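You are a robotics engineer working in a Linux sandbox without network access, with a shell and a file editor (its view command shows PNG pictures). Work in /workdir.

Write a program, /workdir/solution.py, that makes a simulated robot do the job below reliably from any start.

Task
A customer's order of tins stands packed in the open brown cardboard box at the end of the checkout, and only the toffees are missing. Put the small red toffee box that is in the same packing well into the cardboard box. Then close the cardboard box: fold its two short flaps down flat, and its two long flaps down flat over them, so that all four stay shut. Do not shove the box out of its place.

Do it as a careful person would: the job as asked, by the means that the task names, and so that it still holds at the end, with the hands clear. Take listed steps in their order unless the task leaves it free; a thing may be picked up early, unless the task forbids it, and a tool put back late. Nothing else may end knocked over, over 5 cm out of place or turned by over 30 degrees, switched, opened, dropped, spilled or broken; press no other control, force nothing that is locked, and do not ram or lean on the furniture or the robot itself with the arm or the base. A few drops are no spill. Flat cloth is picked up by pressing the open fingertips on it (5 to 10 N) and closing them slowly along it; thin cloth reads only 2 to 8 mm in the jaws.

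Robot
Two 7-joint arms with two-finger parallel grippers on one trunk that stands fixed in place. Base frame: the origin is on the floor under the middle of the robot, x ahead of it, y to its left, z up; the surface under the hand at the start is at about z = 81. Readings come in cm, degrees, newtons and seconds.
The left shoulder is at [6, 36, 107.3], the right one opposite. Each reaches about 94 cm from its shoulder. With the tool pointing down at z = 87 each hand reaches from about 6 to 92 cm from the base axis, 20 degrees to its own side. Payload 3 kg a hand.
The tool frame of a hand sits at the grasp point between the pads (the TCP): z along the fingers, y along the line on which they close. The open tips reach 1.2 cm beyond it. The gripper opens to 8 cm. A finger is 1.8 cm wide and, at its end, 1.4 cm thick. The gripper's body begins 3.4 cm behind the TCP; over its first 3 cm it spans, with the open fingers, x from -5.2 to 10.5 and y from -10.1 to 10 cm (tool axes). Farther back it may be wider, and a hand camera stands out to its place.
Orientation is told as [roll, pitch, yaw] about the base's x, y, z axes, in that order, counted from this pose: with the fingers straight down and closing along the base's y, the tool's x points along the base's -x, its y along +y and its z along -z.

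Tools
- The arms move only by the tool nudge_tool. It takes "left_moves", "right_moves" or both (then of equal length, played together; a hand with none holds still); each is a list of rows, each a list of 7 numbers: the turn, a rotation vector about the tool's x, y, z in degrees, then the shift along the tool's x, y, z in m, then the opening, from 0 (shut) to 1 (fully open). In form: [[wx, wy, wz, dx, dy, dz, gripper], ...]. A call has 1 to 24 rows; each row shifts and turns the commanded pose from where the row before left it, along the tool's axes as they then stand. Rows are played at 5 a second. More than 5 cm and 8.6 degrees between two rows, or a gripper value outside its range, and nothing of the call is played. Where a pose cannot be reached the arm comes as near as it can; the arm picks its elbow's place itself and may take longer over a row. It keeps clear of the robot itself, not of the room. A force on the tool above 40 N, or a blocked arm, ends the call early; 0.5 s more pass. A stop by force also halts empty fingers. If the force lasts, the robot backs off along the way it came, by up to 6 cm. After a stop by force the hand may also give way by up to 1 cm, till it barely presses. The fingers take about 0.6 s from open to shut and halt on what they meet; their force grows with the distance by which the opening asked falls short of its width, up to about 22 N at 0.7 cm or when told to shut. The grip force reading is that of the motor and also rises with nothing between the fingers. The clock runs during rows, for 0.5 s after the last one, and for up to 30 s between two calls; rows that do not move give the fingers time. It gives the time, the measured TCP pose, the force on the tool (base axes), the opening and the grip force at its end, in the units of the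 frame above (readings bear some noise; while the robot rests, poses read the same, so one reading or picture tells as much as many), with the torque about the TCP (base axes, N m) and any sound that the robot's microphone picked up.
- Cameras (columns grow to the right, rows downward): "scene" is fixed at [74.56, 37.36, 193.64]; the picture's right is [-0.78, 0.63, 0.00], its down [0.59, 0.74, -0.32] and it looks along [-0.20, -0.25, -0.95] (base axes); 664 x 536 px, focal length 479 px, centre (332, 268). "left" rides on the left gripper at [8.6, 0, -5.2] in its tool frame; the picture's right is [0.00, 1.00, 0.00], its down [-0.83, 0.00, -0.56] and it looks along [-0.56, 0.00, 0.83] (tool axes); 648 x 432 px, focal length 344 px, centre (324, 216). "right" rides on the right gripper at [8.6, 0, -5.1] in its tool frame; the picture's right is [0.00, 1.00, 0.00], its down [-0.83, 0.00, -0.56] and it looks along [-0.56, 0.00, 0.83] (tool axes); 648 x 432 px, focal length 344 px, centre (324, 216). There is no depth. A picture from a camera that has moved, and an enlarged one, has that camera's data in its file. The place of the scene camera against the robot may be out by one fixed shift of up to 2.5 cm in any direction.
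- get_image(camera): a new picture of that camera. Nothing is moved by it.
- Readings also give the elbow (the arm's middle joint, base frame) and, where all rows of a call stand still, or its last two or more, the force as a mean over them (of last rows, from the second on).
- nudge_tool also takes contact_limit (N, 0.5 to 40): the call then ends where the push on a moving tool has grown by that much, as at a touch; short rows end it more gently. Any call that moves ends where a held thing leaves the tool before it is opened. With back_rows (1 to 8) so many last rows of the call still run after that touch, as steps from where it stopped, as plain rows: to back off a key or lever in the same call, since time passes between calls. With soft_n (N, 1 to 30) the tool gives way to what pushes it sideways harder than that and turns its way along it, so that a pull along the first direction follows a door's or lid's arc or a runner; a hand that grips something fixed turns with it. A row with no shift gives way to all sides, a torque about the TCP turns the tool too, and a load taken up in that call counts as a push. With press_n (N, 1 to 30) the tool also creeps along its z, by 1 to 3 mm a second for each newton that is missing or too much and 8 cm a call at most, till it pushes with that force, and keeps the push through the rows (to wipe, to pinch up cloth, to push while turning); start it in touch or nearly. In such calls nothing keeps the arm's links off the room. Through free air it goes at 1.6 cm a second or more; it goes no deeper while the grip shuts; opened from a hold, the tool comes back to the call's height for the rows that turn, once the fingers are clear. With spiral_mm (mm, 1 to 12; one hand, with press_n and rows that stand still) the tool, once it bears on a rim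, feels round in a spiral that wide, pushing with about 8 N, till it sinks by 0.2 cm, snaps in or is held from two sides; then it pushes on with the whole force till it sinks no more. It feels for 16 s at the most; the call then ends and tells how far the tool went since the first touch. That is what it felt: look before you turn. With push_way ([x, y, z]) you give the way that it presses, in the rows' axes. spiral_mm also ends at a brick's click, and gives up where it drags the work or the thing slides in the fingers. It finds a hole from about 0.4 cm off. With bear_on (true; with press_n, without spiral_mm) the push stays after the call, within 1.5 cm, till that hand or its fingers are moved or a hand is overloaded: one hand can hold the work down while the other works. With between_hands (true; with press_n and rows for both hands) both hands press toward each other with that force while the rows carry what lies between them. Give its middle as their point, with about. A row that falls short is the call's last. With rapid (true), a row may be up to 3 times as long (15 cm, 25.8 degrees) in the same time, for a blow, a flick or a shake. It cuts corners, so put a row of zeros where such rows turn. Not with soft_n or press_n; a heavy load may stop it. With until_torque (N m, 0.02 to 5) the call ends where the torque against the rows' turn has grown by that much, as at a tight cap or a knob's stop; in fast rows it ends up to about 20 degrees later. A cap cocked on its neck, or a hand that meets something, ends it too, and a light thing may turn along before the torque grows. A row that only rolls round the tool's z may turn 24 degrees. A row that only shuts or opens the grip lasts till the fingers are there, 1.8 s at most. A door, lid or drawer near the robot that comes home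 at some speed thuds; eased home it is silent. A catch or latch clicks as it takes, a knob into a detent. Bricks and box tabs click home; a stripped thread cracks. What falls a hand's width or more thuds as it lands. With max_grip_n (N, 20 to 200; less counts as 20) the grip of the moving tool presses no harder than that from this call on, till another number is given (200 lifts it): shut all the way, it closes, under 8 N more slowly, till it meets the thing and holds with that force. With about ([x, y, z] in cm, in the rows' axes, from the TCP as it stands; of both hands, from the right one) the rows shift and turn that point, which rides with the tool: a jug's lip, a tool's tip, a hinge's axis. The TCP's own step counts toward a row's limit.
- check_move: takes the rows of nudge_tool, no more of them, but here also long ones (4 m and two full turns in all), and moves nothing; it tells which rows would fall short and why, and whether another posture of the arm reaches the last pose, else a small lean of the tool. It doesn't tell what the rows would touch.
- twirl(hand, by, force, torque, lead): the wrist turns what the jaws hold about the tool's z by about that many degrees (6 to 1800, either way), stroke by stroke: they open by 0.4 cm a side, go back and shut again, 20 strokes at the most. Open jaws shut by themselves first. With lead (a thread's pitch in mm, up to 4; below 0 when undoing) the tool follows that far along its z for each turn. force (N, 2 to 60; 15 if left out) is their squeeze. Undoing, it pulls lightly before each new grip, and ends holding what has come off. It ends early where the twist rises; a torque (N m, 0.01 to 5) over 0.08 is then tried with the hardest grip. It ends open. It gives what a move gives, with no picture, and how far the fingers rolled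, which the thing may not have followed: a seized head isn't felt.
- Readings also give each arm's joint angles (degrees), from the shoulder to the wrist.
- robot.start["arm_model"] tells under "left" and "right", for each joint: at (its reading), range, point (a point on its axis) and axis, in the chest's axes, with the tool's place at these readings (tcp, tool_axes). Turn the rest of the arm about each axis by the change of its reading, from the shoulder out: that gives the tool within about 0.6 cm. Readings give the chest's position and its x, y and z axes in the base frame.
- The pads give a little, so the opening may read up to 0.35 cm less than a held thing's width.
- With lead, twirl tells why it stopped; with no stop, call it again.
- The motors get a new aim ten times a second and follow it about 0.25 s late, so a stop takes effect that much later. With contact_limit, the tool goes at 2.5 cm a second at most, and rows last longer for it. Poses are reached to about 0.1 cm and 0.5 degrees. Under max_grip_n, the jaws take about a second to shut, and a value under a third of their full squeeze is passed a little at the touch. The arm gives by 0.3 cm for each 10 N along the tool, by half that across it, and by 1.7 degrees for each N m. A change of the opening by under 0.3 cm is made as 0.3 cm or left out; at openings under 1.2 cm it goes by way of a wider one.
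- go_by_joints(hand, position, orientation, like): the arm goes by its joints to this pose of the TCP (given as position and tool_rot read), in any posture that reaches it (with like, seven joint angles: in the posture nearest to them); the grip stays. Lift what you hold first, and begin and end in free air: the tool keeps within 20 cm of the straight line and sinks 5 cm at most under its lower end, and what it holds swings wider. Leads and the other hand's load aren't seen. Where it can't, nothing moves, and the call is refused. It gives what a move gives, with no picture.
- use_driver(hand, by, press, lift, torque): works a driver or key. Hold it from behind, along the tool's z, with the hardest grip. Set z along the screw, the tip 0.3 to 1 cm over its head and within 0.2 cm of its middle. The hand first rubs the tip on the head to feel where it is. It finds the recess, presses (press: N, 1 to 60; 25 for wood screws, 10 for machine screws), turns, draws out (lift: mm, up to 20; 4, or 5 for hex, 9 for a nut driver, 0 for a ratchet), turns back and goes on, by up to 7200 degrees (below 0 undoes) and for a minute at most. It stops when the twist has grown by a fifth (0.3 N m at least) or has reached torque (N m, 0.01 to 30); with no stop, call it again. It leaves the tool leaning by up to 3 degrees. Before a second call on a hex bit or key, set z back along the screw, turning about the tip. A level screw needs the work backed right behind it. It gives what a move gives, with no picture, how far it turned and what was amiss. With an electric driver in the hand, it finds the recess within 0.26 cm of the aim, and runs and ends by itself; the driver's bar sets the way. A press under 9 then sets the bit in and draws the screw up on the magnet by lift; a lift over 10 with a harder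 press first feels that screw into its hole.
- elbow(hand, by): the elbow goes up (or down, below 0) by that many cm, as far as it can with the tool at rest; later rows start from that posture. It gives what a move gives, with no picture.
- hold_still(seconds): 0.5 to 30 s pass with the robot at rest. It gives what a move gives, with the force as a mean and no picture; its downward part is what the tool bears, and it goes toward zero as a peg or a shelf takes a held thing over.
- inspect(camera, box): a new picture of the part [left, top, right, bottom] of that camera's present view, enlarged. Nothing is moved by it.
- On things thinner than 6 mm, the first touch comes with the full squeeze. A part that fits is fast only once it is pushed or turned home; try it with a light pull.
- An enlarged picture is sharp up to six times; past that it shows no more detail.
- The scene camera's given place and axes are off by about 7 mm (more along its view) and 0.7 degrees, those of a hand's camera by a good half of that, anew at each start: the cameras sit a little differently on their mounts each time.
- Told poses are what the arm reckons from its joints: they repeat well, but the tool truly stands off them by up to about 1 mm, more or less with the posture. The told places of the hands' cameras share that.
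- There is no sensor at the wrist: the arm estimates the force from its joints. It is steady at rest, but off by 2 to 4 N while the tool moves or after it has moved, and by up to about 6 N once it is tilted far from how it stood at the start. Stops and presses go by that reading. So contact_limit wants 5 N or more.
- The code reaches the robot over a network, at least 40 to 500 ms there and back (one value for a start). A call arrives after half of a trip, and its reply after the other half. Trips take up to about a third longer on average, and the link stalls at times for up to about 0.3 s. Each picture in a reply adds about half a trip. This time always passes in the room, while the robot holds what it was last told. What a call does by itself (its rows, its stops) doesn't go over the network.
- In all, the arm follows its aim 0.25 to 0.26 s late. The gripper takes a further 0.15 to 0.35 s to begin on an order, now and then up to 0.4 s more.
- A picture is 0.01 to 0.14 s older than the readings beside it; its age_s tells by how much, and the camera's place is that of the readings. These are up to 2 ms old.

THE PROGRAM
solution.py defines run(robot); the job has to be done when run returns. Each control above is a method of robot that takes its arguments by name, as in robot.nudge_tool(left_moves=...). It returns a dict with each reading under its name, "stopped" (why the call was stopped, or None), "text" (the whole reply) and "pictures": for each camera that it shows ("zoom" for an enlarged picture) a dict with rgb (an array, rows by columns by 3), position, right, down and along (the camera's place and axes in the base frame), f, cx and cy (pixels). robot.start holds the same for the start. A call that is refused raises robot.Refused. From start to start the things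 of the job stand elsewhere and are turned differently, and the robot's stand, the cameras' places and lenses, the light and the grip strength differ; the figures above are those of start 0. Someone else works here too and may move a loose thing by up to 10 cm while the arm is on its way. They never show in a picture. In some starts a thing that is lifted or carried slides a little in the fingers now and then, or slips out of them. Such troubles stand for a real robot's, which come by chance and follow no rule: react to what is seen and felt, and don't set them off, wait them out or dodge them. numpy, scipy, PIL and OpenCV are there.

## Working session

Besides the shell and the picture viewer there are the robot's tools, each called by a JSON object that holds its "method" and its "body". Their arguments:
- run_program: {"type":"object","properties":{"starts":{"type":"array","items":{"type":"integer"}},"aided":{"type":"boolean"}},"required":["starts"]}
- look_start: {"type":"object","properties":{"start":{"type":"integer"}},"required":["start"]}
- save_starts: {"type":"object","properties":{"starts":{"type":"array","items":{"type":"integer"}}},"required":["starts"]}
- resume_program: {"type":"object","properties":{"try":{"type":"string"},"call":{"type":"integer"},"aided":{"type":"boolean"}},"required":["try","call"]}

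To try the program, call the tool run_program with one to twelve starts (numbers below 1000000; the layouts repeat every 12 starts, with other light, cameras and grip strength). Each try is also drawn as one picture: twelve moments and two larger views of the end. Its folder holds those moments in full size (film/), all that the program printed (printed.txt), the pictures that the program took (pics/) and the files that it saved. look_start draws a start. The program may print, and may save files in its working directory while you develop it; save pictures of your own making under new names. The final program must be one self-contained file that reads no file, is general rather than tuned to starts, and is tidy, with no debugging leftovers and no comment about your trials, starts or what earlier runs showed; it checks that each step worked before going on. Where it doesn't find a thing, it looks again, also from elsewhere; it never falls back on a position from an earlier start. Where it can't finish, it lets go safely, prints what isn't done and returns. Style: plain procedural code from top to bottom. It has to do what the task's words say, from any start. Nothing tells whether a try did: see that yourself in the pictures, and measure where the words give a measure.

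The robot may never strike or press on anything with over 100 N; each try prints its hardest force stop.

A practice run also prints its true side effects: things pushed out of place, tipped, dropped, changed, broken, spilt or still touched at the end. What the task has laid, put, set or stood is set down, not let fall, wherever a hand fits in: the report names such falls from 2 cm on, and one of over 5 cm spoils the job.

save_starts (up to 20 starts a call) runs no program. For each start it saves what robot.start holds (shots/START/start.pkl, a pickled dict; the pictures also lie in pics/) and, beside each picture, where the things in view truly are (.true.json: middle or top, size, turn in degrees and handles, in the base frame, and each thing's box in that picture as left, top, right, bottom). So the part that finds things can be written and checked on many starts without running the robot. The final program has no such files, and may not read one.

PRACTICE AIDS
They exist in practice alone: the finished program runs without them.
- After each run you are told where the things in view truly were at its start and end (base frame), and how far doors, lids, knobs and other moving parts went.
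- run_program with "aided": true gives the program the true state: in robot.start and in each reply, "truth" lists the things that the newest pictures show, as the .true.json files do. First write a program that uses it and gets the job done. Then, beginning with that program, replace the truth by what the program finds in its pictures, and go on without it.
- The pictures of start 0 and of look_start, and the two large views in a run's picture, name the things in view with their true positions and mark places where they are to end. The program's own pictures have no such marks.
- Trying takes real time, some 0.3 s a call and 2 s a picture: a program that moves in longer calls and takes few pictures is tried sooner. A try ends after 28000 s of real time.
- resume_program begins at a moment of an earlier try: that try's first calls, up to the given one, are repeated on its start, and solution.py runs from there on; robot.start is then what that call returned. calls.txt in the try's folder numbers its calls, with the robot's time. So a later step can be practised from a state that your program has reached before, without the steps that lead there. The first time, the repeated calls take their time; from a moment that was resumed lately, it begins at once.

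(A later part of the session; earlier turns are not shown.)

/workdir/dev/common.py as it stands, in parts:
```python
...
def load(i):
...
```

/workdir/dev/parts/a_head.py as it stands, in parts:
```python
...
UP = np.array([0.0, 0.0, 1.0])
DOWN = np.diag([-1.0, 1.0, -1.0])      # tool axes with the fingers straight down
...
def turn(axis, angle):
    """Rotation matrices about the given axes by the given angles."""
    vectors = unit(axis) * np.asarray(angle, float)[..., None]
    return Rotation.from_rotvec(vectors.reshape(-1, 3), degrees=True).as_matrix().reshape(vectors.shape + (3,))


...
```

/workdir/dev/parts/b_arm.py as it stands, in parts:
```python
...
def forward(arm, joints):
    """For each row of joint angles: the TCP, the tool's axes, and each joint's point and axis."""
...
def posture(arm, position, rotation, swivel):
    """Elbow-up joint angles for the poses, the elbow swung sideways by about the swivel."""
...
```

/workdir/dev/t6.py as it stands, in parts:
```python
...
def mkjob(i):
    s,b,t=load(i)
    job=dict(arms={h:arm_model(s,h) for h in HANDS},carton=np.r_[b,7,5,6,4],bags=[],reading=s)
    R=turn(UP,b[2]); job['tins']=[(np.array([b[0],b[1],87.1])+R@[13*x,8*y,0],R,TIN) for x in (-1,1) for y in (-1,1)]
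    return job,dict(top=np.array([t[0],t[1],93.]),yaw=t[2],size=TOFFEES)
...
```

View /workdir/dev/a.png

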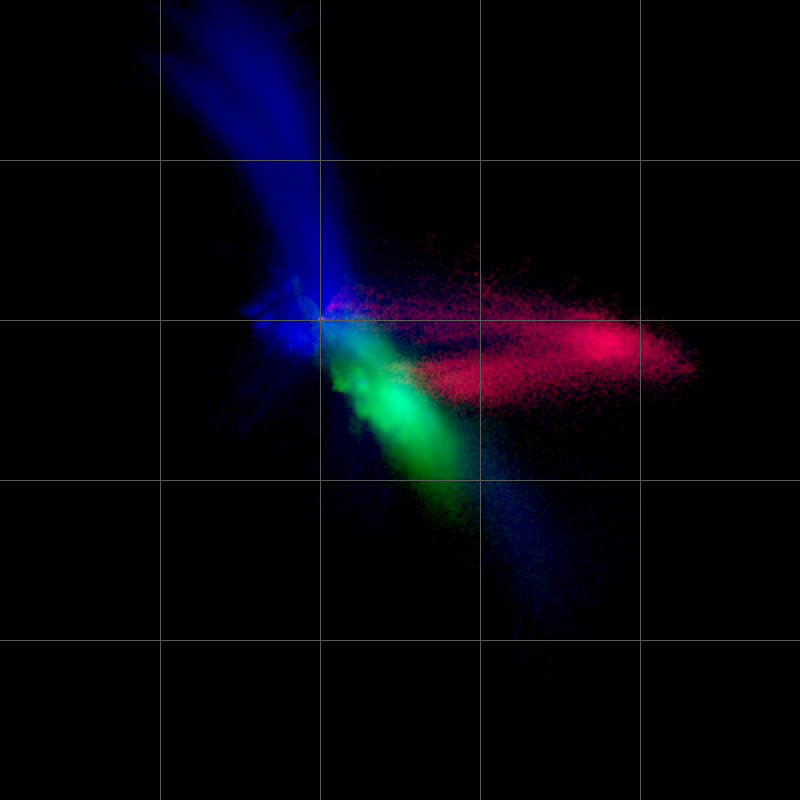

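```bash
cd /workdir/dev/parts; wc -l *; cat a_head.py b_arm.py
```

```text
  108 a_head.py
  180 b_arm.py
   10 c_truth.py
  116 d_plan.py
   92 e_job0.py
   20 x_probe.py
   23 z_dev.py
  549 total
"""Put the toffee box into the open carton, then fold the carton's four flaps shut.

Lengths are in cm and angles in degrees, in the robot's base frame. The carton is held as
[x, y, yaw, four flap angles]; a flap's angle is 0 upright, above 0 outward and -90 when shut.
"""
import itertools

import cv2
import numpy as np
from scipy import ndimage, optimize
from scipy.spatial.transform import Rotation

UP = np.array([0.0, 0.0, 1.0])
DOWN = np.diag([-1.0, 1.0, -1.0])      # tool axes with the fingers straight down
HANDS = ('left', 'right')

COUNTER = 81.0                         # height of the counter
FLOOR = COUNTER + 0.6                  # height of the carton's floor
NEAR, FAR, RIGHT, LEFT = range(4)
FLAP_NAMES = ('near short', 'far short', 'right long', 'left long')
# Each side of the carton: heading of its outward normal, distance from the middle, hinge height, half width.
SIDES = ((180, 18.7, 22.7, 13.4), (0, 18.7, 22.7, 13.4), (-90, 13.7, 23.2, 18.7), (90, 13.7, 23.2, 18.7))
FLAP = 13.8                            # from a flap's hinge to its free edge
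CARD = 0.2                             # half the thickness of the card
SHUT, ASIDE = -90.0, 54.0              # flap angles: closed, and bent out of the arm's way
TIN = np.array([3.7, 3.7, 5.5])        # half sizes of a tin
TOFFEES = np.array([8.0, 3.2, 12.0])   # sizes of the toffee box

TIP = 1.25                             # the fingertips reach this far beyond the TCP
BITE = 1.8                             # the TCP goes this far below the top of the toffee box
PARKED = np.array([-10.0, -33.0, 0.0, 86.0, 0.0, 127.0, -10.0])

# Balls [x, y, z, radius] in tool axes that cover the gripper, its camera and the last link.
GRIPPER = np.array([[0, y, z, 2.7] for y in np.linspace(-7.6, 7.6, 7) for z in (-6.3, -9.8)]
                   + [[0, y, -5.1, 1.5] for y in (-8.7, 8.7)] + [[0, y, -12.5, 2.7] for y in (-7, 7)]
                   + [[-3.7, 0, z, 1.9] for z in (-5.5, -7.3)] + [[9.2, 0, -6, 2.2], [6, 0, -7.4, 1.5]]
                   + [[0, 0, z, 4.7] for z in (-13.5, -18.5, -24.2)])
# Balls on the forearm: back from the wrist, sideways along the wrist's axis, radius.
FOREARM = ((0, -0.5, 5.2), (0, 4, 5.2), (0, 8, 5.2), (6, 7.7, 4.7), (12, 6, 4.7), (17, 4, 5),
           (7, 2.5, 4.5), (14, 1, 5), (22, 0, 5.8), (29, 0, 5.8))


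class Unfinished(Exception):
    """A step that could not be done."""


# ---------------------------------------------------------------- geometry

def unit(v):
    v = np.asarray(v, float)
    return v / np.linalg.norm(v, axis=-1, keepdims=True)


def dot(a, b):
    return (a * b).sum(-1, keepdims=True)


def turn(axis, angle):
    """Rotation matrices about the given axes by the given angles."""
    vectors = unit(axis) * np.asarray(angle, float)[..., None]
    return Rotation.from_rotvec(vectors.reshape(-1, 3), degrees=True).as_matrix().reshape(vectors.shape + (3,))


def grid(*values):
    """Every combination of the values, as one array for each argument."""
    return np.array(list(itertools.product(*values)), float).T


def hinge(carton, k):
    """The middle of a flap's hinge, the outward direction and the direction of the hinge."""
    heading, distance, height, _ = SIDES[k]
    angle = np.radians(carton[2] + heading)
    out = np.array([np.cos(angle), np.sin(angle), 0.0])
    return np.array([carton[0], carton[1], COUNTER + height]) + distance * out, out, np.array([-out[1], out[0], 0.0])


def flap_axes(out, angle):
    """The direction from a flap's hinge to its edge, and the normal of its outer face."""
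    angle = np.radians(angle)
    return np.sin(angle) * out + np.cos(angle) * UP, np.cos(angle) * out - np.sin(angle) * UP


def with_flap(carton, k, angle):
    carton = carton.copy()
    carton[3 + k] = angle
    return carton


def carton_blocks(carton):
    """The walls and flaps as blocks (middle, axes, half sizes)."""
    blocks = []
    for k, (_, _, height, half) in enumerate(SIDES):
        pivot, out, along = hinge(carton, k)
        span, normal = flap_axes(out, carton[3 + k])
        blocks.append((pivot - UP * height / 2, np.column_stack([out, along, UP]), np.array([CARD, half + CARD, height / 2])))
        blocks.append((pivot + span * FLAP / 2, np.column_stack([normal, along, span]), np.array([CARD, half, FLAP / 2])))
    return blocks


def clearance(centres, radii, blocks):
    """The least distance from each set of balls to the blocks."""
    least = np.inf
    for middle, axes, half in blocks:
        beyond = np.abs((centres - middle) @ axes) - half
        least = np.minimum(least, np.linalg.norm(np.maximum(beyond, 0), axis=-1) + np.minimum(beyond.max(-1), 0))
    return (least - radii).min(-1)


# ---------------------------------------------------------------- the arms, reckoned

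def arm_model(start, hand):
    model, chest = start['arm_model'][hand], np.array(start['chest position'])
    u, _, v = np.linalg.svd(np.array(model['tool_axes']).T)
    return {'at': np.array(model['at']), 'range': np.array(model['range']), 'axes': unit(model['axis']),
            'points': np.array(model['point']) + chest, 'tcp': np.array(model['tcp']) + chest, 'tool': u @ v,
            'side': 1 if hand == 'left' else -1}


def forward(arm, joints):
    """For each row of joint angles: the TCP, the tool's axes, and each joint's point and axis."""
    rotation, shift = np.tile(np.eye(3), (len(joints), 1, 1)), np.zeros((len(joints), 3))
    points, axes = [], []
    for i in range(7):
        points.append(rotation @ arm['points'][i] + shift)
        axes.append(rotation @ arm['axes'][i])
        rotation = rotation @ turn(arm['axes'][i], joints[:, i] - arm['at'][i])
        shift = points[-1] - rotation @ arm['points'][i]
    return rotation @ arm['tcp'] + shift, rotation @ arm['tool'], np.stack(points, 1), np.stack(axes, 1)


def follow(arm, joints, position, rotation, rounds):
    """Bring the joints to the poses by the least change, as the arm does. Also tells which got there."""
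    for done in range(rounds + 1):
        tcp, tool, points, axes = forward(arm, joints)
        error = np.hstack([(position - tcp) / 100, Rotation.from_matrix(rotation @ tool.transpose(0, 2, 1)).as_rotvec()])
        if done == rounds or np.abs(error).max() < 2e-4:
            break
        slopes = np.concatenate([np.cross(axes, (tcp[:, None] - points) / 100), axes], 2)
        step = np.degrees(slopes @ np.linalg.solve(slopes.transpose(0, 2, 1) @ slopes + 1e-4 * np.eye(6), error[..., None]))[..., 0]
        joints = joints + step / np.maximum(1, np.abs(step).max(1, keepdims=True) / 20)
    inside = ((joints > arm['range'][:, 0] + 4) & (joints < arm['range'][:, 1] - 4)).all(1)
    return joints, (np.abs(error).max(1) < 2e-3) & inside & (joints[:, 3] > 34)


def posture(arm, position, rotation, swivel):
    """Elbow-up joint angles for the poses, the elbow swung sideways by about the swivel."""
    way = position - arm['points'][0]
    joints = np.tile([0.0, 25, 0, 75, 0, 70, 0], (len(position), 1))
    joints[:, 0] = -arm['side'] * np.degrees(np.arctan2(way[:, 1], way[:, 0])) - swivel
    joints[:, 2] = swivel
    _, tool, _, axes = forward(arm, joints)
    roll = dot(Rotation.from_matrix(rotation @ tool.transpose(0, 2, 1)).as_rotvec(degrees=True), axes[:, 6])[:, 0]
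    lowest = arm['range'][6].mean() - 180
    joints[:, 6] = (roll - lowest) % 360 + lowest
    return follow(arm, joints, position, rotation, 20)


def arm_balls(arm, joints, extra):
    """Middles and radii of balls that cover the arm, with the extra ones given in tool axes."""
    tcp, tool, points, axes = forward(arm, joints)
    ahead, inward = -arm['side'] * axes[:, 4], -arm['side'] * axes[:, 5]
    links = [(points[:, 4] - back * ahead + aside * inward, radius) for back, aside, radius in FOREARM]
    links += [(points[:, 3] + aside * axes[:, 3], 5.8) for aside in (-5.5, 0, 5.5)]
    on_tool = np.vstack([GRIPPER, *extra])
    centres = np.concatenate([tcp[:, None] + on_tool[:, :3] @ tool.transpose(0, 2, 1),
                              np.stack([centre for centre, _ in links], 1)], 1)
    return centres, np.r_[on_tool[:, 3], [radius for _, radius in links]]


def finger_balls(width):
    return np.array([[0, side * (width / 2 + aside), z, 1.1] for side in (-1, 1) for aside, z in ((0.6, 0.2), (1.5, -2.2))])


def lean_to_reach(arm, position, rotation):
    """Lean the tool away from the shoulder just as far as the arm needs to reach each position."""
    shoulder = arm['points'][0]
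    axis = np.cross(position - shoulder, UP)
    low, high = np.zeros(position.shape[:-1]), np.full(position.shape[:-1], 64.0)

    def too_far(lean):
        z = (turn(axis, lean) @ rotation)[..., 2]
        way = position - 20.7 * z - shoulder
        return np.linalg.norm(way - 8.8 * unit(way - dot(way, z) * z), axis=-1) > 71.1

    needed = too_far(low)
    for _ in range(7):
        middle = (low + high) / 2
        far = too_far(middle)
        low, high = np.where(far, middle, low), np.where(far, high, middle)
    lean = np.where(needed, high, 0.0)
    return turn(axis, lean) @ rotation, lean


def raised(arm, position, heights):
    """The points at these heights over each position, drawn toward the shoulder where they are out of reach."""
    way = position[:, None, :2] - arm['points'][0, :2]
    rise = np.broadcast_to(heights, (len(position), np.shape(heights)[-1]))[..., None] - arm['points'][0, 2]
    reach = np.maximum(np.linalg.norm(position - arm['points'][0], axis=1), 88.0)[:, None, None]
    way = way * np.minimum(1, np.sqrt(reach ** 2 - rise ** 2) / np.linalg.norm(way, axis=-1, keepdims=True))
    return arm['points'][0] + np.concatenate([way, rise], -1)


def rehearse(arm, positions, rotations, swivel, blocks, extras):
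    """Reckon many paths of the tool (path, step, ...) with the blocks and extra balls of each step.

    Gives the joint angles at each path's start and its least clearance, -inf where the arm cannot follow it.
    """
    first, good = posture(arm, positions[:, 0], rotations[:, 0], swivel)
    joints, room = first.copy(), np.where(good, np.inf, -np.inf)
    for step in range(positions.shape[1]):
        live = np.flatnonzero(room > -3)
        if len(live):
            joints[live], good = follow(arm, joints[live], positions[live, step], rotations[live, step], 5)
            gap = clearance(*arm_balls(arm, joints[live], extras[step]), blocks[step])
            room[live] = np.where(good, np.minimum(room[live], gap), -np.inf)
    return first, room


# ---------------------------------------------------------------- the arms, moved

def tool_pose(job, hand):
    reading = job['reading']
    rotation = Rotation.from_euler('xyz', reading[hand + '_tool_rot'], degrees=True).as_matrix() @ DOWN
    return np.array(reading[hand + '_position']), rotation


def joints_now(job, hand):
    return np.array(job['reading'][hand + '_joint angles'])


def obstacles(job, carton=None):
    return carton_blocks(job['carton'] if carton is None else carton) + job['tins'] + job['bags']


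def move(job, hand, positions, rotations, **limits):
    """Take the tool through the poses. Gives why it was stopped, or None."""
    position, rotation = tool_pose(job, hand)
    rows = []
    for goal, goal_rotation in zip(positions, rotations):
        spin = Rotation.from_matrix(rotation.T @ goal_rotation).as_rotvec(degrees=True)
        count = int(np.ceil(max(np.linalg.norm(goal - position) / 2.5, np.linalg.norm(spin) / 5, 0.1)))
        for _ in range(count):
            shift = rotation.T @ (goal - position) / count / 100
            rows.append([*(spin / count).tolist(), *shift.tolist(), job['opening'][hand]])
            rotation = rotation @ Rotation.from_rotvec(spin / count, degrees=True).as_matrix()
        position = goal
    for first in range(0, len(rows), 24):
        job['reading'] = job['robot'].nudge_tool(**{hand + '_moves': rows[first:first + 24]}, **limits)
        if job['reading']['stopped']:
            return job['reading']['stopped']
    return None


def set_grip(job, hand, width, **limits):
    """Drive the fingers to this width and give the width they have then."""
    job['opening'][hand] = float(width) / 8
    job['reading'] = job['robot'].nudge_tool(**{hand + '_moves': [[0, 0, 0, 0, 0, 0, job['opening'][hand]]] * 4}, **limits)
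    return job['reading'][hand + '_width']


def travel(job, hand, joints, held=()):
    """Go through free air to these joint angles, by way of the parked posture if that leaves more room."""
    arm, now = job['arms'][hand], joints_now(job, hand)
    extra = [finger_balls(job['reading'][hand + '_width']), *held]

    def room(a, b):
        return clearance(*arm_balls(arm, np.linspace(a, b, 25), extra), obstacles(job)).min()

    detour = room(now, joints) < min(3.0, room(now, PARKED) - 0.5, room(PARKED, joints) - 0.5)
    for goal in [PARKED, joints] if detour else [joints]:
        if np.abs(goal - joints_now(job, hand)).max() < 2:
            continue
        tcp, tool, _, _ = forward(arm, goal[None])
        angles = Rotation.from_matrix(tool[0] @ DOWN).as_euler('xyz', degrees=True)
        job['reading'] = job['robot'].go_by_joints(hand=hand, position=tcp[0].tolist(), orientation=angles.tolist(), like=goal.tolist())
        if job['reading']['stopped']:
            return job['reading']['stopped']
    return None


def bring(job, hand, joints):
    """Park the other arm and bring this one to the joint angles."""
    other = HANDS[1 - HANDS.index(hand)]
    stopped = travel(job, other, PARKED) or travel(job, hand, joints)
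    if stopped:
        raise Unfinished('the way of an arm was blocked: ' + stopped)
```

```bash
cd /workdir/dev/parts; cat c_truth.py d_plan.py e_job0.py z_dev.py; cat ../common.py ../t6.py ../t9.py
```

```text
def see_carton(job):
    c, _ = true_state(job)
    job['carton'] = c
    R = turn(UP, c[2])
    job['tins'] = [(np.array([c[0], c[1], 87.1]) + R @ [13 * x, 8 * y, 0], R, TIN) for x in (-1, 1) for y in (-1, 1)]
def see_toffees(job):
    _, t = true_state(job)
    return dict(top=np.array([*t['centre'][:2], t['foot_top_z'][1]]), yaw=t['yaw'], size=TOFFEES, tilt=t['tilt'])


# ---------------------------------------------------------------- plans

def best_of(score, **arrays):
    best = int(np.argmax(score))
    return {'score': score[best], **{name: values[best] for name, values in arrays.items()}}


def way_down(arm, position, rotation, slant):
    """Paths from over the flaps down to the poses, leaning only where the height calls for it."""
    rises = np.linspace(1, 0, 15) * (COUNTER + 52 - position[:, 2:])
    positions = raised(arm, position, position[:, 2:] + rises) + np.minimum(rises, 26)[..., None] * slant
    rotations, lean = lean_to_reach(arm, positions, rotation[:, None])
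    return positions, rotations, lean[:, -1] == 0


def held_balls(size, tilt):
    """Balls in tool axes that cover the toffee box, held with the tool tilted about the line of the pads."""
    radius = size[1] / 2
    x, z = grid(np.linspace(-1, 1, 3) * (size[0] / 2 - radius), np.linspace(BITE - radius, BITE - size[2] + radius, 4))
    centres = np.column_stack([x, 0 * x, z]) @ turn([0, 1, 0], tilt) @ DOWN
    return np.column_stack([centres, np.full(len(x), radius + 0.3)])


def away_from(carton, point):
    """The level direction from the nearest part of the carton to the point."""
    axes = turn(UP, carton[2])
    local = (point - [carton[0], carton[1], point[2]]) @ axes
    half = np.array([SIDES[FAR][1], SIDES[LEFT][1], 0])
    return unit(axes @ (local - np.clip(local, -half, half) + 1e-6 * local))


def plan_pick(job, hand, toffees, tilt):
    """The roomiest way down to the toffee box. Next to a wall, the tool also cants away from it."""
    arm = job['arms'][hand]
    flip, cant, swivel = grid((0, 180), (0, -8, 8, -15, 15), (-60, -30, 0, 30, 60))
    rotation = turn(UP, toffees['yaw'] + flip) @ turn([1, 0, 0], cant) @ turn([0, 1, 0], tilt) @ DOWN
    position = np.tile(toffees['top'] - BITE * UP, (len(flip), 1))
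    positions, rotations, upright = way_down(arm, position, rotation, 0.14 * away_from(job['carton'], toffees['top']))
    steps = positions.shape[1]
    extra = [finger_balls(8), held_balls(toffees['size'], tilt)]
    joints, room = rehearse(arm, positions, rotations, swivel, [obstacles(job)] * steps, [extra] * steps)
    room = np.where(upright, room, -np.inf)
    score = np.minimum(room, 3) + 0.05 * np.minimum(room, 6) - 0.04 * np.abs(cant) - 0.004 * np.abs(swivel) - 0.002 * np.abs(joints[:, 6] + 20)
    return best_of(score, room=room, joints=joints, positions=positions, rotations=rotations, cant=cant, swivel=swivel)


def plan_set_down(job, hand, size, tilt, spots):
    """The roomiest way to stand the held box on one of the spots."""
    arm = job['arms'][hand]
    spot, yaw, swivel = grid(range(len(spots)), range(0, 360, 30), (-40, 0, 40))
    rotation = turn(UP, job['carton'][2] + yaw) @ turn([0, 1, 0], tilt) @ DOWN
    position = spots[spot.astype(int)] + (size[2] - BITE) * UP
    positions, rotations, upright = way_down(arm, position, rotation, 0)
    positions, rotations, swivel, spot = positions[upright], rotations[upright], swivel[upright], spot[upright]
    if not len(spot):
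        return {'score': -np.inf, 'room': -np.inf}
    steps = positions.shape[1]
    extra = [finger_balls(5.5), held_balls(size, tilt)]
    joints, room = rehearse(arm, positions, rotations, swivel, [obstacles(job)] * steps, [extra] * steps)
    score = np.minimum(room, 3) + 0.1 * np.minimum(room, 6) - 0.002 * np.abs(swivel) - 0.001 * np.abs(joints[:, 6] + 20)
    return best_of(score, room=room, joints=joints, positions=positions, rotations=rotations)


def floor_spots(carton):
    x, y = grid((-6, -3, 0, 3), (-3, 0, 3))
    return np.array([carton[0], carton[1], FLOOR]) + np.column_stack([x, y, 0 * x]) @ turn(UP, carton[2]).T


def flap_touch(carton, k, angle, sense, offset, rotations):
    """TCP positions at which the shut fingers touch the flap, to turn it outward (sense 1) or inward (-1).

    Fingers that point at the flap touch its face with their tips, others touch its edge with their side.
    """
    pivot, out, along = hinge(carton, k)
    span, normal = flap_axes(out, angle)
    x, y, z = rotations[..., 0], rotations[..., 1], rotations[..., 2]
    push = unit(sense * np.cross(z, along))
    side = 1.0 * np.abs(dot(push, x)) + 1.4 * np.abs(dot(push, y))
    overlap = 2.3
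    on_edge = dot(z, sense * normal) < 0
    contact = pivot + offset[:, None] * along + np.where(on_edge, FLAP, FLAP - overlap) * span - sense * CARD * normal
    return contact - side * push - np.where(on_edge, TIP - overlap, TIP) * z


def plan_swing(job, hand, carton, k, goal):
    """The roomiest way for this hand to push a flap round to the goal angle."""
    arm, begin = job['arms'][hand], carton[3 + k]
    sense = np.sign(goal - begin)
    pivot, out, along = hinge(carton, k)
    offset, roll, swivel = grid(np.linspace(-0.8, 0.8, 9) * SIDES[k][3], (0, 90, 180, 270), (-35, 0, 35))
    upright = turn(UP, carton[2] + roll) @ DOWN
    angles = np.linspace(begin, goal, int(abs(goal - begin) / 9) + 2)
    positions, rotations = [], []
    for angle in angles:
        rotation = upright
        for _ in range(3):
            position = flap_touch(carton, k, angle, sense, offset, rotation)
            rotation, lean = lean_to_reach(arm, position, upright)
        positions.append(flap_touch(carton, k, angle, sense, offset, rotation))
        rotations.append(rotation)
    # The fingers come down a little behind the flap; leaning fingers come down on its edge.
    push = unit(sense * np.cross(rotations[0][..., 2], along))
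    behind = positions[0] - np.where(np.abs(push[:, 2:]) > 0.6, 0.6, 2.2) * push
    way_in = raised(arm, behind, behind[:, 2:] + np.linspace(1, 0, 5) * (COUNTER + 49 - behind[:, 2:]))
    way_out = raised(arm, positions[-1], positions[-1][:, 2:] + np.linspace(0.2, 1, 5) * (COUNTER + 49 - positions[-1][:, 2:]))
    positions = np.concatenate([way_in, np.stack(positions, 1), way_out], 1)
    rotations = np.concatenate([lean_to_reach(arm, way_in, upright[:, None])[0], np.stack(rotations, 1),
                                lean_to_reach(arm, way_out, upright[:, None])[0]], 1)
    blocks = [obstacles(job, with_flap(carton, k, angle)) for angle in [begin] * 5 + list(angles) + [goal] * 5]
    joints, room = rehearse(arm, positions, rotations, swivel, blocks, [[]] * len(blocks))
    lean = np.degrees(np.arccos(np.clip(-rotations[:, 5, 2, 2], -1, 1)))
    score = (np.minimum(room, 2.5) - 0.02 * lean - 0.04 * np.abs(offset) - 0.002 * np.abs(swivel)
             - 0.002 * np.abs(joints[:, 6] + 20))
    return {'hand': hand, **best_of(score, room=room, joints=joints, positions=positions, rotations=rotations, lean=lean, offset=offset, roll=roll, swivel=swivel)}


# ---------------------------------------------------------------- the job

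def swing(job, k, goal):
    plan = max((plan_swing(job, hand, job['carton'], k, goal) for hand in HANDS), key=lambda p: p['score'])
    if plan['room'] < 1.2 and k == FAR:
        side = LEFT if plan['hand'] == 'left' else RIGHT
        swing(job, side, ASIDE)
        plan = plan_swing(job, plan['hand'], job['carton'], k, goal)
    hand, P, R = plan['hand'], plan['positions'], plan['rotations']
    note(job, f'swing {k} {goal}', None, brief(plan))  # DEV
    bring(job, hand, plan['joints'])
    note(job, ' at', hand, np.abs(joints_now(job, hand) - plan['joints']).max())  # DEV
    set_grip(job, hand, 0)
    move(job, hand, P[:4], R[:4])
    move(job, hand, P[4:5], R[4:5], contact_limit=7)
    note(job, ' in', hand)  # DEV
    move(job, hand, P[5:8], R[5:8], contact_limit=10)
    note(job, ' arc0', hand)  # DEV
    move(job, hand, P[8:-6], R[8:-6], contact_limit=10)
    note(job, ' arc', hand)  # DEV
    if goal == SHUT:
        move(job, hand, [P[-6], P[-6] - 1.2 * UP], [R[-6]] * 2, contact_limit=7)
    else:
        move(job, hand, P[-6:-5], R[-6:-5], contact_limit=10)
    note(job, ' end', hand, tool_pose(job, hand)[0] - P[-6])  # DEV
    move(job, hand, P[-5:], R[-5:])
    note(job, ' out', hand)  # DEV
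    job['carton'] = with_flap(job['carton'], k, goal)


def pack(job):
    toffees = see_toffees(job)
    options = []
    for hand, tilt in itertools.product(HANDS, (0, -18, 18)):
        pick = plan_pick(job, hand, toffees, tilt)
        if pick['room'] > 0:
            down = plan_set_down(job, hand, toffees['size'], tilt, floor_spots(job['carton']))
            options.append((min(pick['score'], down['score']) + 0.1 * (pick['score'] + down['score']) - 0.01 * abs(tilt), hand, tilt, pick, down))
    _, hand, tilt, pick, down = max(options, key=lambda o: o[0])
    note(job, f'pack {hand} {tilt}', None, brief(pick), brief(down))  # DEV
    bring(job, hand, pick['joints'])
    set_grip(job, hand, 8)
    note(job, ' over', hand)  # DEV
    P, R = pick['positions'], pick['rotations']
    move(job, hand, P[:-3], R[:-3])
    note(job, ' near', hand)  # DEV
    if np.linalg.norm(see_toffees(job)['top'] - toffees['top']) > 0.7:
        move(job, hand, P[:-3][::-1], R[:-3][::-1])
        return False
    move(job, hand, P[-3:], R[-3:], contact_limit=7)
    note(job, ' down', hand)  # DEV
    set_grip(job, hand, 0, max_grip_n=20)
    note(job, ' grip', hand)  # DEV
    if move(job, hand, P[::-1], R[::-1]) or job['reading'][hand + '_width'] < 2:
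        note(job, ' LOST', hand, job['reading']['text'][-300:])  # DEV
        job['reading'] = job['robot'].hold_still(seconds=2)
        note(job, ' LOST', hand)  # DEV
        raise Unfinished('lost')
    note(job, ' lifted', hand)  # DEV
    travel(job, hand, down['joints'], [held_balls(toffees['size'], tilt)])
    note(job, ' carried', hand, np.abs(joints_now(job, hand) - down['joints']).max())  # DEV
    P, R = down['positions'], down['rotations']
    move(job, hand, P[:-1], R[:-1])
    note(job, ' in', hand)  # DEV
    move(job, hand, [P[-1], P[-1] - 1.5 * UP], [R[-1]] * 2, contact_limit=6)
    note(job, ' set', hand, tool_pose(job, hand)[0] - P[-1])  # DEV
    set_grip(job, hand, 5.5)
    move(job, hand, P[:-1][::-1], R[:-1][::-1])
    note(job, ' out', hand)  # DEV
    return True


def run(robot):
    job = {'robot': robot, 'reading': robot.start, 'arms': {hand: arm_model(robot.start, hand) for hand in HANDS},
           'opening': {hand: 1.0 for hand in HANDS}, 'tins': [], 'bags': []}
    try:
        see_carton(job)
        note(job, 'start')  # DEV
        swing(job, NEAR, ASIDE)
        for _ in range(3):
            see_carton(job)
            if pack(job):
                break
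        for k in (NEAR, FAR, RIGHT, LEFT):
            see_carton(job)
            swing(job, k, SHUT)
        for hand in HANDS:
            travel(job, hand, PARKED)
    except Unfinished as why:
        print('Not done:', why)


# ---------------------------------------------------------------- DEV
np.set_printoptions(precision=1, suppress=True, linewidth=200)
def true_state(job):
    T = {t['name']: t for t in job['reading'].get('truth', [])}
    if 'cardboard box' not in T: return None, None
    b = T['cardboard box']; n = 'sixth cardboard box %s flap'
    try:
        d = np.array(T[n % 'right']['pivot']) - T[n % 'left']['pivot']
        c = np.array([*b['centre'][:2], np.degrees(np.arctan2(d[1], d[0]))] + [T[n % k]['now'] for k in ('left', 'right', 'front', 'back')])
    except KeyError:
        c = None
    return c, T.get('toffee box')
def note(job, tag, hand=None, *more):
    r = job['reading']; c, t = true_state(job)
    s = f"[{r['t']:.0f}] {tag}"
    if hand: s += f" {hand[0]} {np.array(r[hand + '_position'])} F{np.array(r[hand + '_wrist_force'])} w{r[hand + '_width']} g{r[hand + '_grip_force']}"
    if c is not None: s += f" | C{c}"
    if t: s += f" T{t['centre']} y{t['yaw']} t{t['tilt']}"
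    if r['stopped']: s += ' STOP:' + r['stopped'][:110]
    for k in r:
        if 'sound' in k or 'heard' in k or 'short' in k: s += f' {k}={r[k]}'
    print(s, *more)
def brief(plan): return {k: (round(float(v), 1) if not isinstance(v, str) else v) for k, v in plan.items() if np.ndim(v) == 0}
import pickle, json, numpy as np
def load(i):
    s=pickle.load(open(f'/workdir/shots/{i}/start.pkl','rb'))
    th={}
    for c in ['scene','left','right']:
        for t in json.load(open(f'/workdir/shots/{i}/pics/000_{c}.true.json'))['things']: th[t['name']]=t
    a=np.array(th['sixth cardboard box right flap']['pivot']); b=np.array(th['sixth cardboard box left flap']['pivot'])
    yaw=np.degrees(np.arctan2(*(a-b)[1::-1]))
    c=th['cardboard box']['centre']; t=th['toffee box']
    return s, np.array([c[0],c[1],yaw]), np.array([*t['centre'][:2],t['yaw']])
import sys,time
sys.path.insert(0,'dev')
from common import load
for f in ('a_head','b_arm','d_plan'): exec(open(f'dev/parts/{f}.py').read())
np.set_printoptions(precision=1, suppress=True, linewidth=160)
def mkjob(i):
    s,b,t=load(i)
    job=dict(arms={h:arm_model(s,h) for h in HANDS},carton=np.r_[b,7,5,6,4],bags=[],reading=s)
    R=turn(UP,b[2]); job['tins']=[(np.array([b[0],b[1],87.1])+R@[13*x,8*y,0],R,TIN) for x in (-1,1) for y in (-1,1)]
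    return job,dict(top=np.array([t[0],t[1],93.]),yaw=t[2],size=TOFFEES)
if __name__=='__main__':
  for i in range(12):
    job,tof=mkjob(i); c=job['carton']
    if i==0: print([forward(job['arms'][h],PARKED[None])[0] for h in HANDS])
    def sw(c,k,goal,tag):
        ps=[plan_swing(job,h,c,k,goal) for h in HANDS]
        print('  ',tag,' | '.join(f"{p['hand']} sc {p['score']:.1f} room {p['room']:.1f} lean {p['lean']:.0f} off {p['offset']:.0f} roll {p['roll']:.0f} sw {p['swivel']:.0f}" for p in ps))
    print(i,c[:3]); t0=time.time()
    sw(c,NEAR,ASIDE,'open near'); c=with_flap(c,NEAR,ASIDE); job['carton']=c
    for h in HANDS:
        print('  ',h,[(t,round(float(plan_pick(job,h,tof,t)['room']),1),round(float(plan_set_down(job,h,TOFFEES,t,floor_spots(c))['room']),1)) for t in (-18,0,18)])
    sw(c,NEAR,SHUT,'near'); c=with_flap(c,NEAR,SHUT)
    sw(c,FAR,SHUT,'far'); sw(with_flap(with_flap(c,LEFT,ASIDE),RIGHT,ASIDE),FAR,SHUT,'far/open'); c=with_flap(c,FAR,SHUT)
    sw(c,RIGHT,SHUT,'right'); c=with_flap(c,RIGHT,SHUT); sw(c,LEFT,SHUT,'left'); print('   time',time.time()-t0,flush=True)
exec(open('dev/t6.py').read().split("if __name__")[0])
def project(cam,P):
    d=P-cam['position']; z=d@cam['along']
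    return np.stack([cam['cx']+cam['f']*(d@cam['right'])/z,cam['cy']+cam['f']*(d@cam['down'])/z],-1)
def quads(c):
    out=[]
    for k,(_,_,h,half) in enumerate(SIDES):
        p,o,a=hinge(c,k); sp,_=flap_axes(o,c[3+k])
        for v in (-UP*h,sp*FLAP): out.append([p-a*half,p+a*half,p+a*half+v,p-a*half+v])
    return np.array(out)
H=np.zeros((400,400,3),np.float32)
rows=[]
for i in range(32):
    s,b,t=load(i); c=np.r_[b,7,5,6,4]
    for n in ('left','right'):
        cam=s['pictures'][n]; im=cv2.GaussianBlur(cam['rgb'].astype(np.float32),(0,0),1.0)+4
        m=np.zeros(im.shape[:2],np.uint8)
        for q in project(cam,quads(c)): cv2.fillConvexPoly(m,q.astype(np.int32),1)
        inn=cv2.erode(m,np.ones((15,15)))>0; out=cv2.dilate(m,np.ones((15,15)))==0; inn[300:]=False
        L=np.log(im); a=L[...,0]-L[...,1]; bb=L[...,1]-L[...,2]
        tm=np.zeros_like(m); R=turn(UP,t[2]); cs=np.array([[x*3.6,y*1.3,0] for x,y in [(-1,-1),(1,-1),(1,1),(-1,1)]])@R.T+[t[0],t[1],93]
        cv2.fillConvexPoly(tm,project(cam,cs).astype(np.int32),1); tm=(tm>0)&(m==0)
        g=im[320:400,90:180] ; 
        f=lambda M:(np.round(np.median(a[M]),2),np.round(np.median(bb[M]),2)) if M.sum()>20 else None
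        if n=='right' and i<16: print(i,n,'card',*f(inn),'out',*f(out),'toff',*(f(tm) or ()))
        for ch,M in enumerate((out,inn,tm)):
            h=np.histogram2d(bb[M],a[M],400,[[-1,1.5],[-1,1.5]])[0]; H[...,ch]+=h
H=np.log1p(H); H=(H/H.max((0,1))*255).astype(np.uint8)
H=cv2.resize(H,(800,800))
for v in (-.5,0,.5,1): x=int((v+1)*320); cv2.line(H,(x,0),(x,799),(90,90,90)); cv2.line(H,(0,x),(799,x),(90,90,90))
cv2.imwrite('dev/a.png',H)
```

```bash
cd /workdir; python -c "
import cv2,numpy as np
a=[cv2.imread(f'shots/{i}/pics/000_{c}.png') for i,c in ((3,'left'),(3,'right'),(9,'left'),(9,'right'))]
cv2.imwrite('dev/a.png',np.vstack([np.hstack(a[:2]),np.hstack(a[2:])]))
a=[cv2.imread(f'shots/{i}/pics/000_scene.png') for i in (3,9,7,0)]
cv2.imwrite('dev/b.png',np.vstack([np.hstack(a[:2]),np.hstack(a[2:])]))
"; ls runs
```

```text
002_start0
003_start0
004_start0
006_start0
006_start9
007_start9
```

View /workdir/dev/a.png

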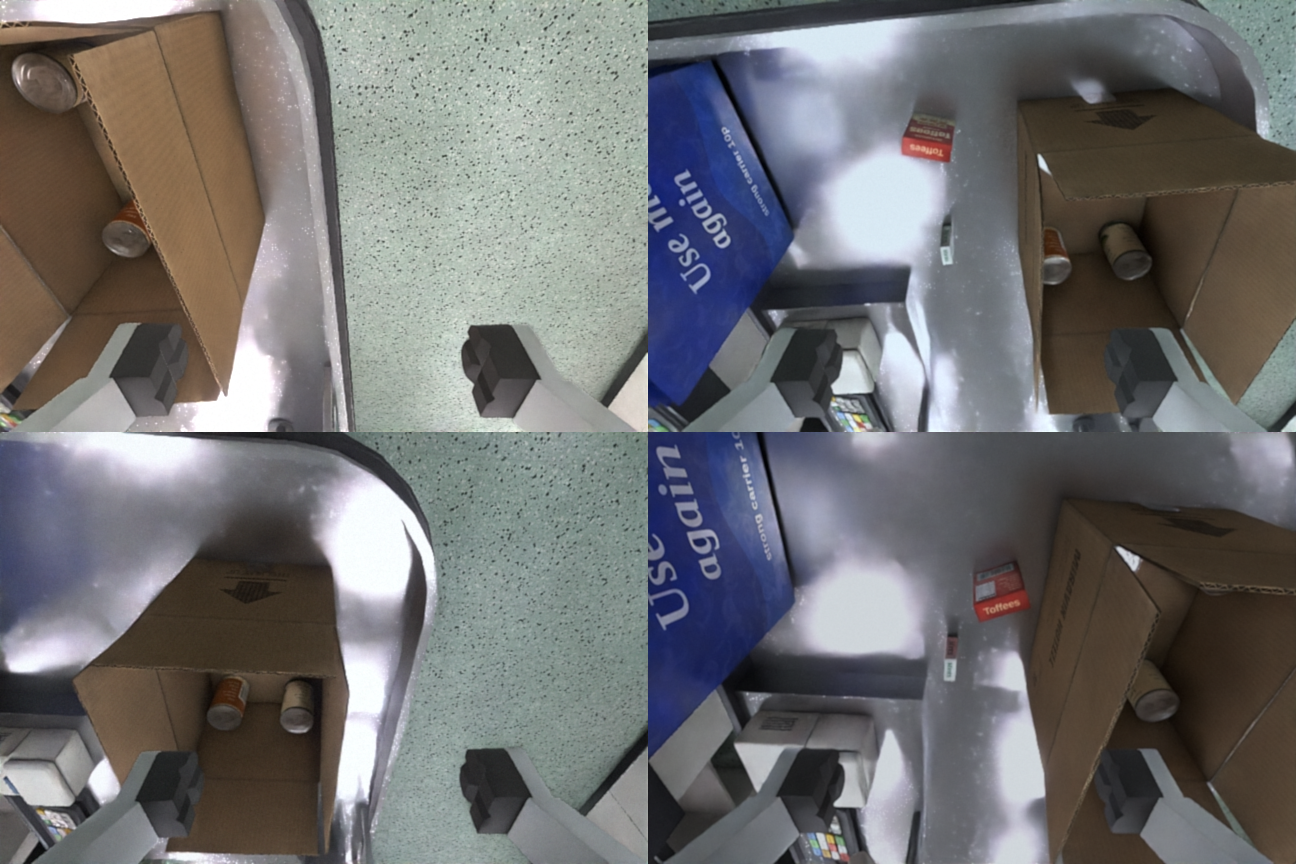

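View /workdir/dev/b.png

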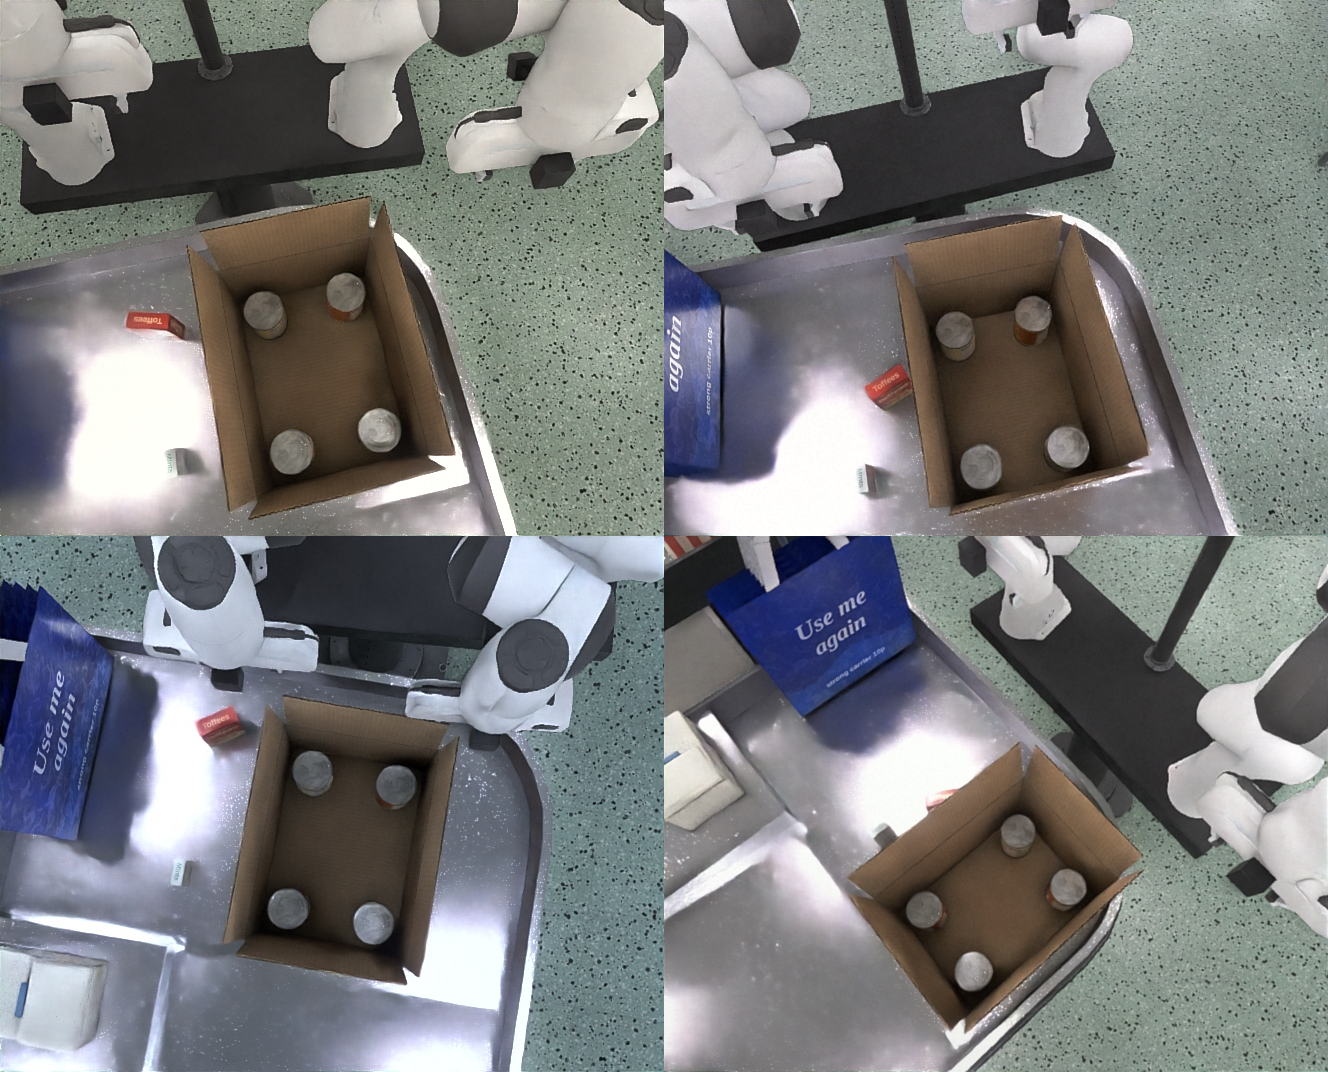

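```bash
cd /workdir; cat > dev/t10.py <<'EOF'
exec(open('dev/t6.py').read().split("if __name__")[0])
P=[]
for i in range(32):
    s,b,t=load(i); c=s['pictures']['scene']; P.append(np.r_[c['position'],c['f'],np.array(c['position'])[:2]-b[:2]])
P=np.array(P); print(P.min(0),P.max(0))
job,_=mkjob(0)
arm=job['arms']['left']
for pos in ([28,38,148],[30,36,148],[32,34,148]):
  for sw in (-20,0,20):
    R=turn(UP,-40)@turn([0,1,0],-17)@DOWN
    q,ok=posture(arm,np.array([pos],float),R[None],np.array([sw]))
    print(pos,sw,q,ok,forward(arm,q)[2][0,3],forward(arm,q)[2][0,5])
print(arm['range'])
print(s['pictures']['left'].keys(), s.keys())
EOF
python dev/t10.py
```

```text
[ 33.3 -29.2 188.9 460.9 -37.1 -43.5] [ 91.5  40.  229.9 736.3  21.9  12.7]
[28, 38, 148] -20 [[ 19.7 -46.3 -12.   95.8  -0.3 115.  -29.9]] [ True] [ -9.7  43.4 135. ] [ 15.   43.2 165.6]
[28, 38, 148] 0 [[ -6.5 -43.5  -4.8  95.5  10.8 116.5 -44.5]] [ True] [ -9.7  34.9 135.9] [ 14.8  41.  165.9]
[28, 38, 148] 20 [[-32.6 -42.9   2.9  94.3  21.1 120.9 -58.2]] [ True] [ -6.8  27.3 136.1] [ 15.2  39.  166.4]
[30, 36, 148] -20 [[ 25.2 -44.6 -12.2  95.5  -1.6 112.9 -25.6]] [ True] [ -8.1  44.6 135.5] [ 17.1  41.8 165.5]
[30, 36, 148] 0 [[ -1.3 -41.8  -4.2  95.2   9.9 114.  -39.7]] [ True] [ -8.9  36.3 136.3] [ 16.8  39.7 165.8]
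[30, 36, 148] 20 [[-27.6 -41.6   4.3  94.2  20.6 118.2 -52.9]] [ True] [ -6.9  28.6 136.4] [ 17.   37.8 166.2]
[32, 34, 148] -20 [[ 29.9 -42.4 -12.7  94.8  -2.8 110.9 -22.1]] [ True] [ -6.4  45.2 136.1] [ 19.3  40.4 165.4]
[32, 34, 148] 0 [[  3.1 -39.7  -3.7  94.5   9.1 111.8 -35.6]] [ True] [ -7.8  37.3 136.9] [ 18.8  38.4 165.7]
[32, 34, 148] 20 [[-23.5 -39.9   5.7  93.6  20.2 115.6 -48.3]] [ True] [ -6.5  29.7 136.8] [ 18.9  36.5 166.1]
[[-164.  164.]
 [ -99.   99.]
 [-164.  164.]
 [   6.  174.]
 [-164.  164.]
 [ -33.  179.]
 [-209.  119.]]
dict_keys(['position', 'right', 'down', 'along', 'f', 'cx', 'cy', 'age_s', 'rgb']) dict_keys(['stopped', 'text', 't', 'left_position', 'left_tool_rot', 'left_wrist_force', 'left_moment', 'left_width', 'left_grip_force', 'left_joint angles', 'left_elbow', 'right_position', 'right_tool_rot', 'right_wrist_force', 'right_moment', 'right_width', 'right_grip_force', 'right_joint angles', 'right_elbow', 'chest position', 'chest axes', 'pictures', 'arm_model'])
```

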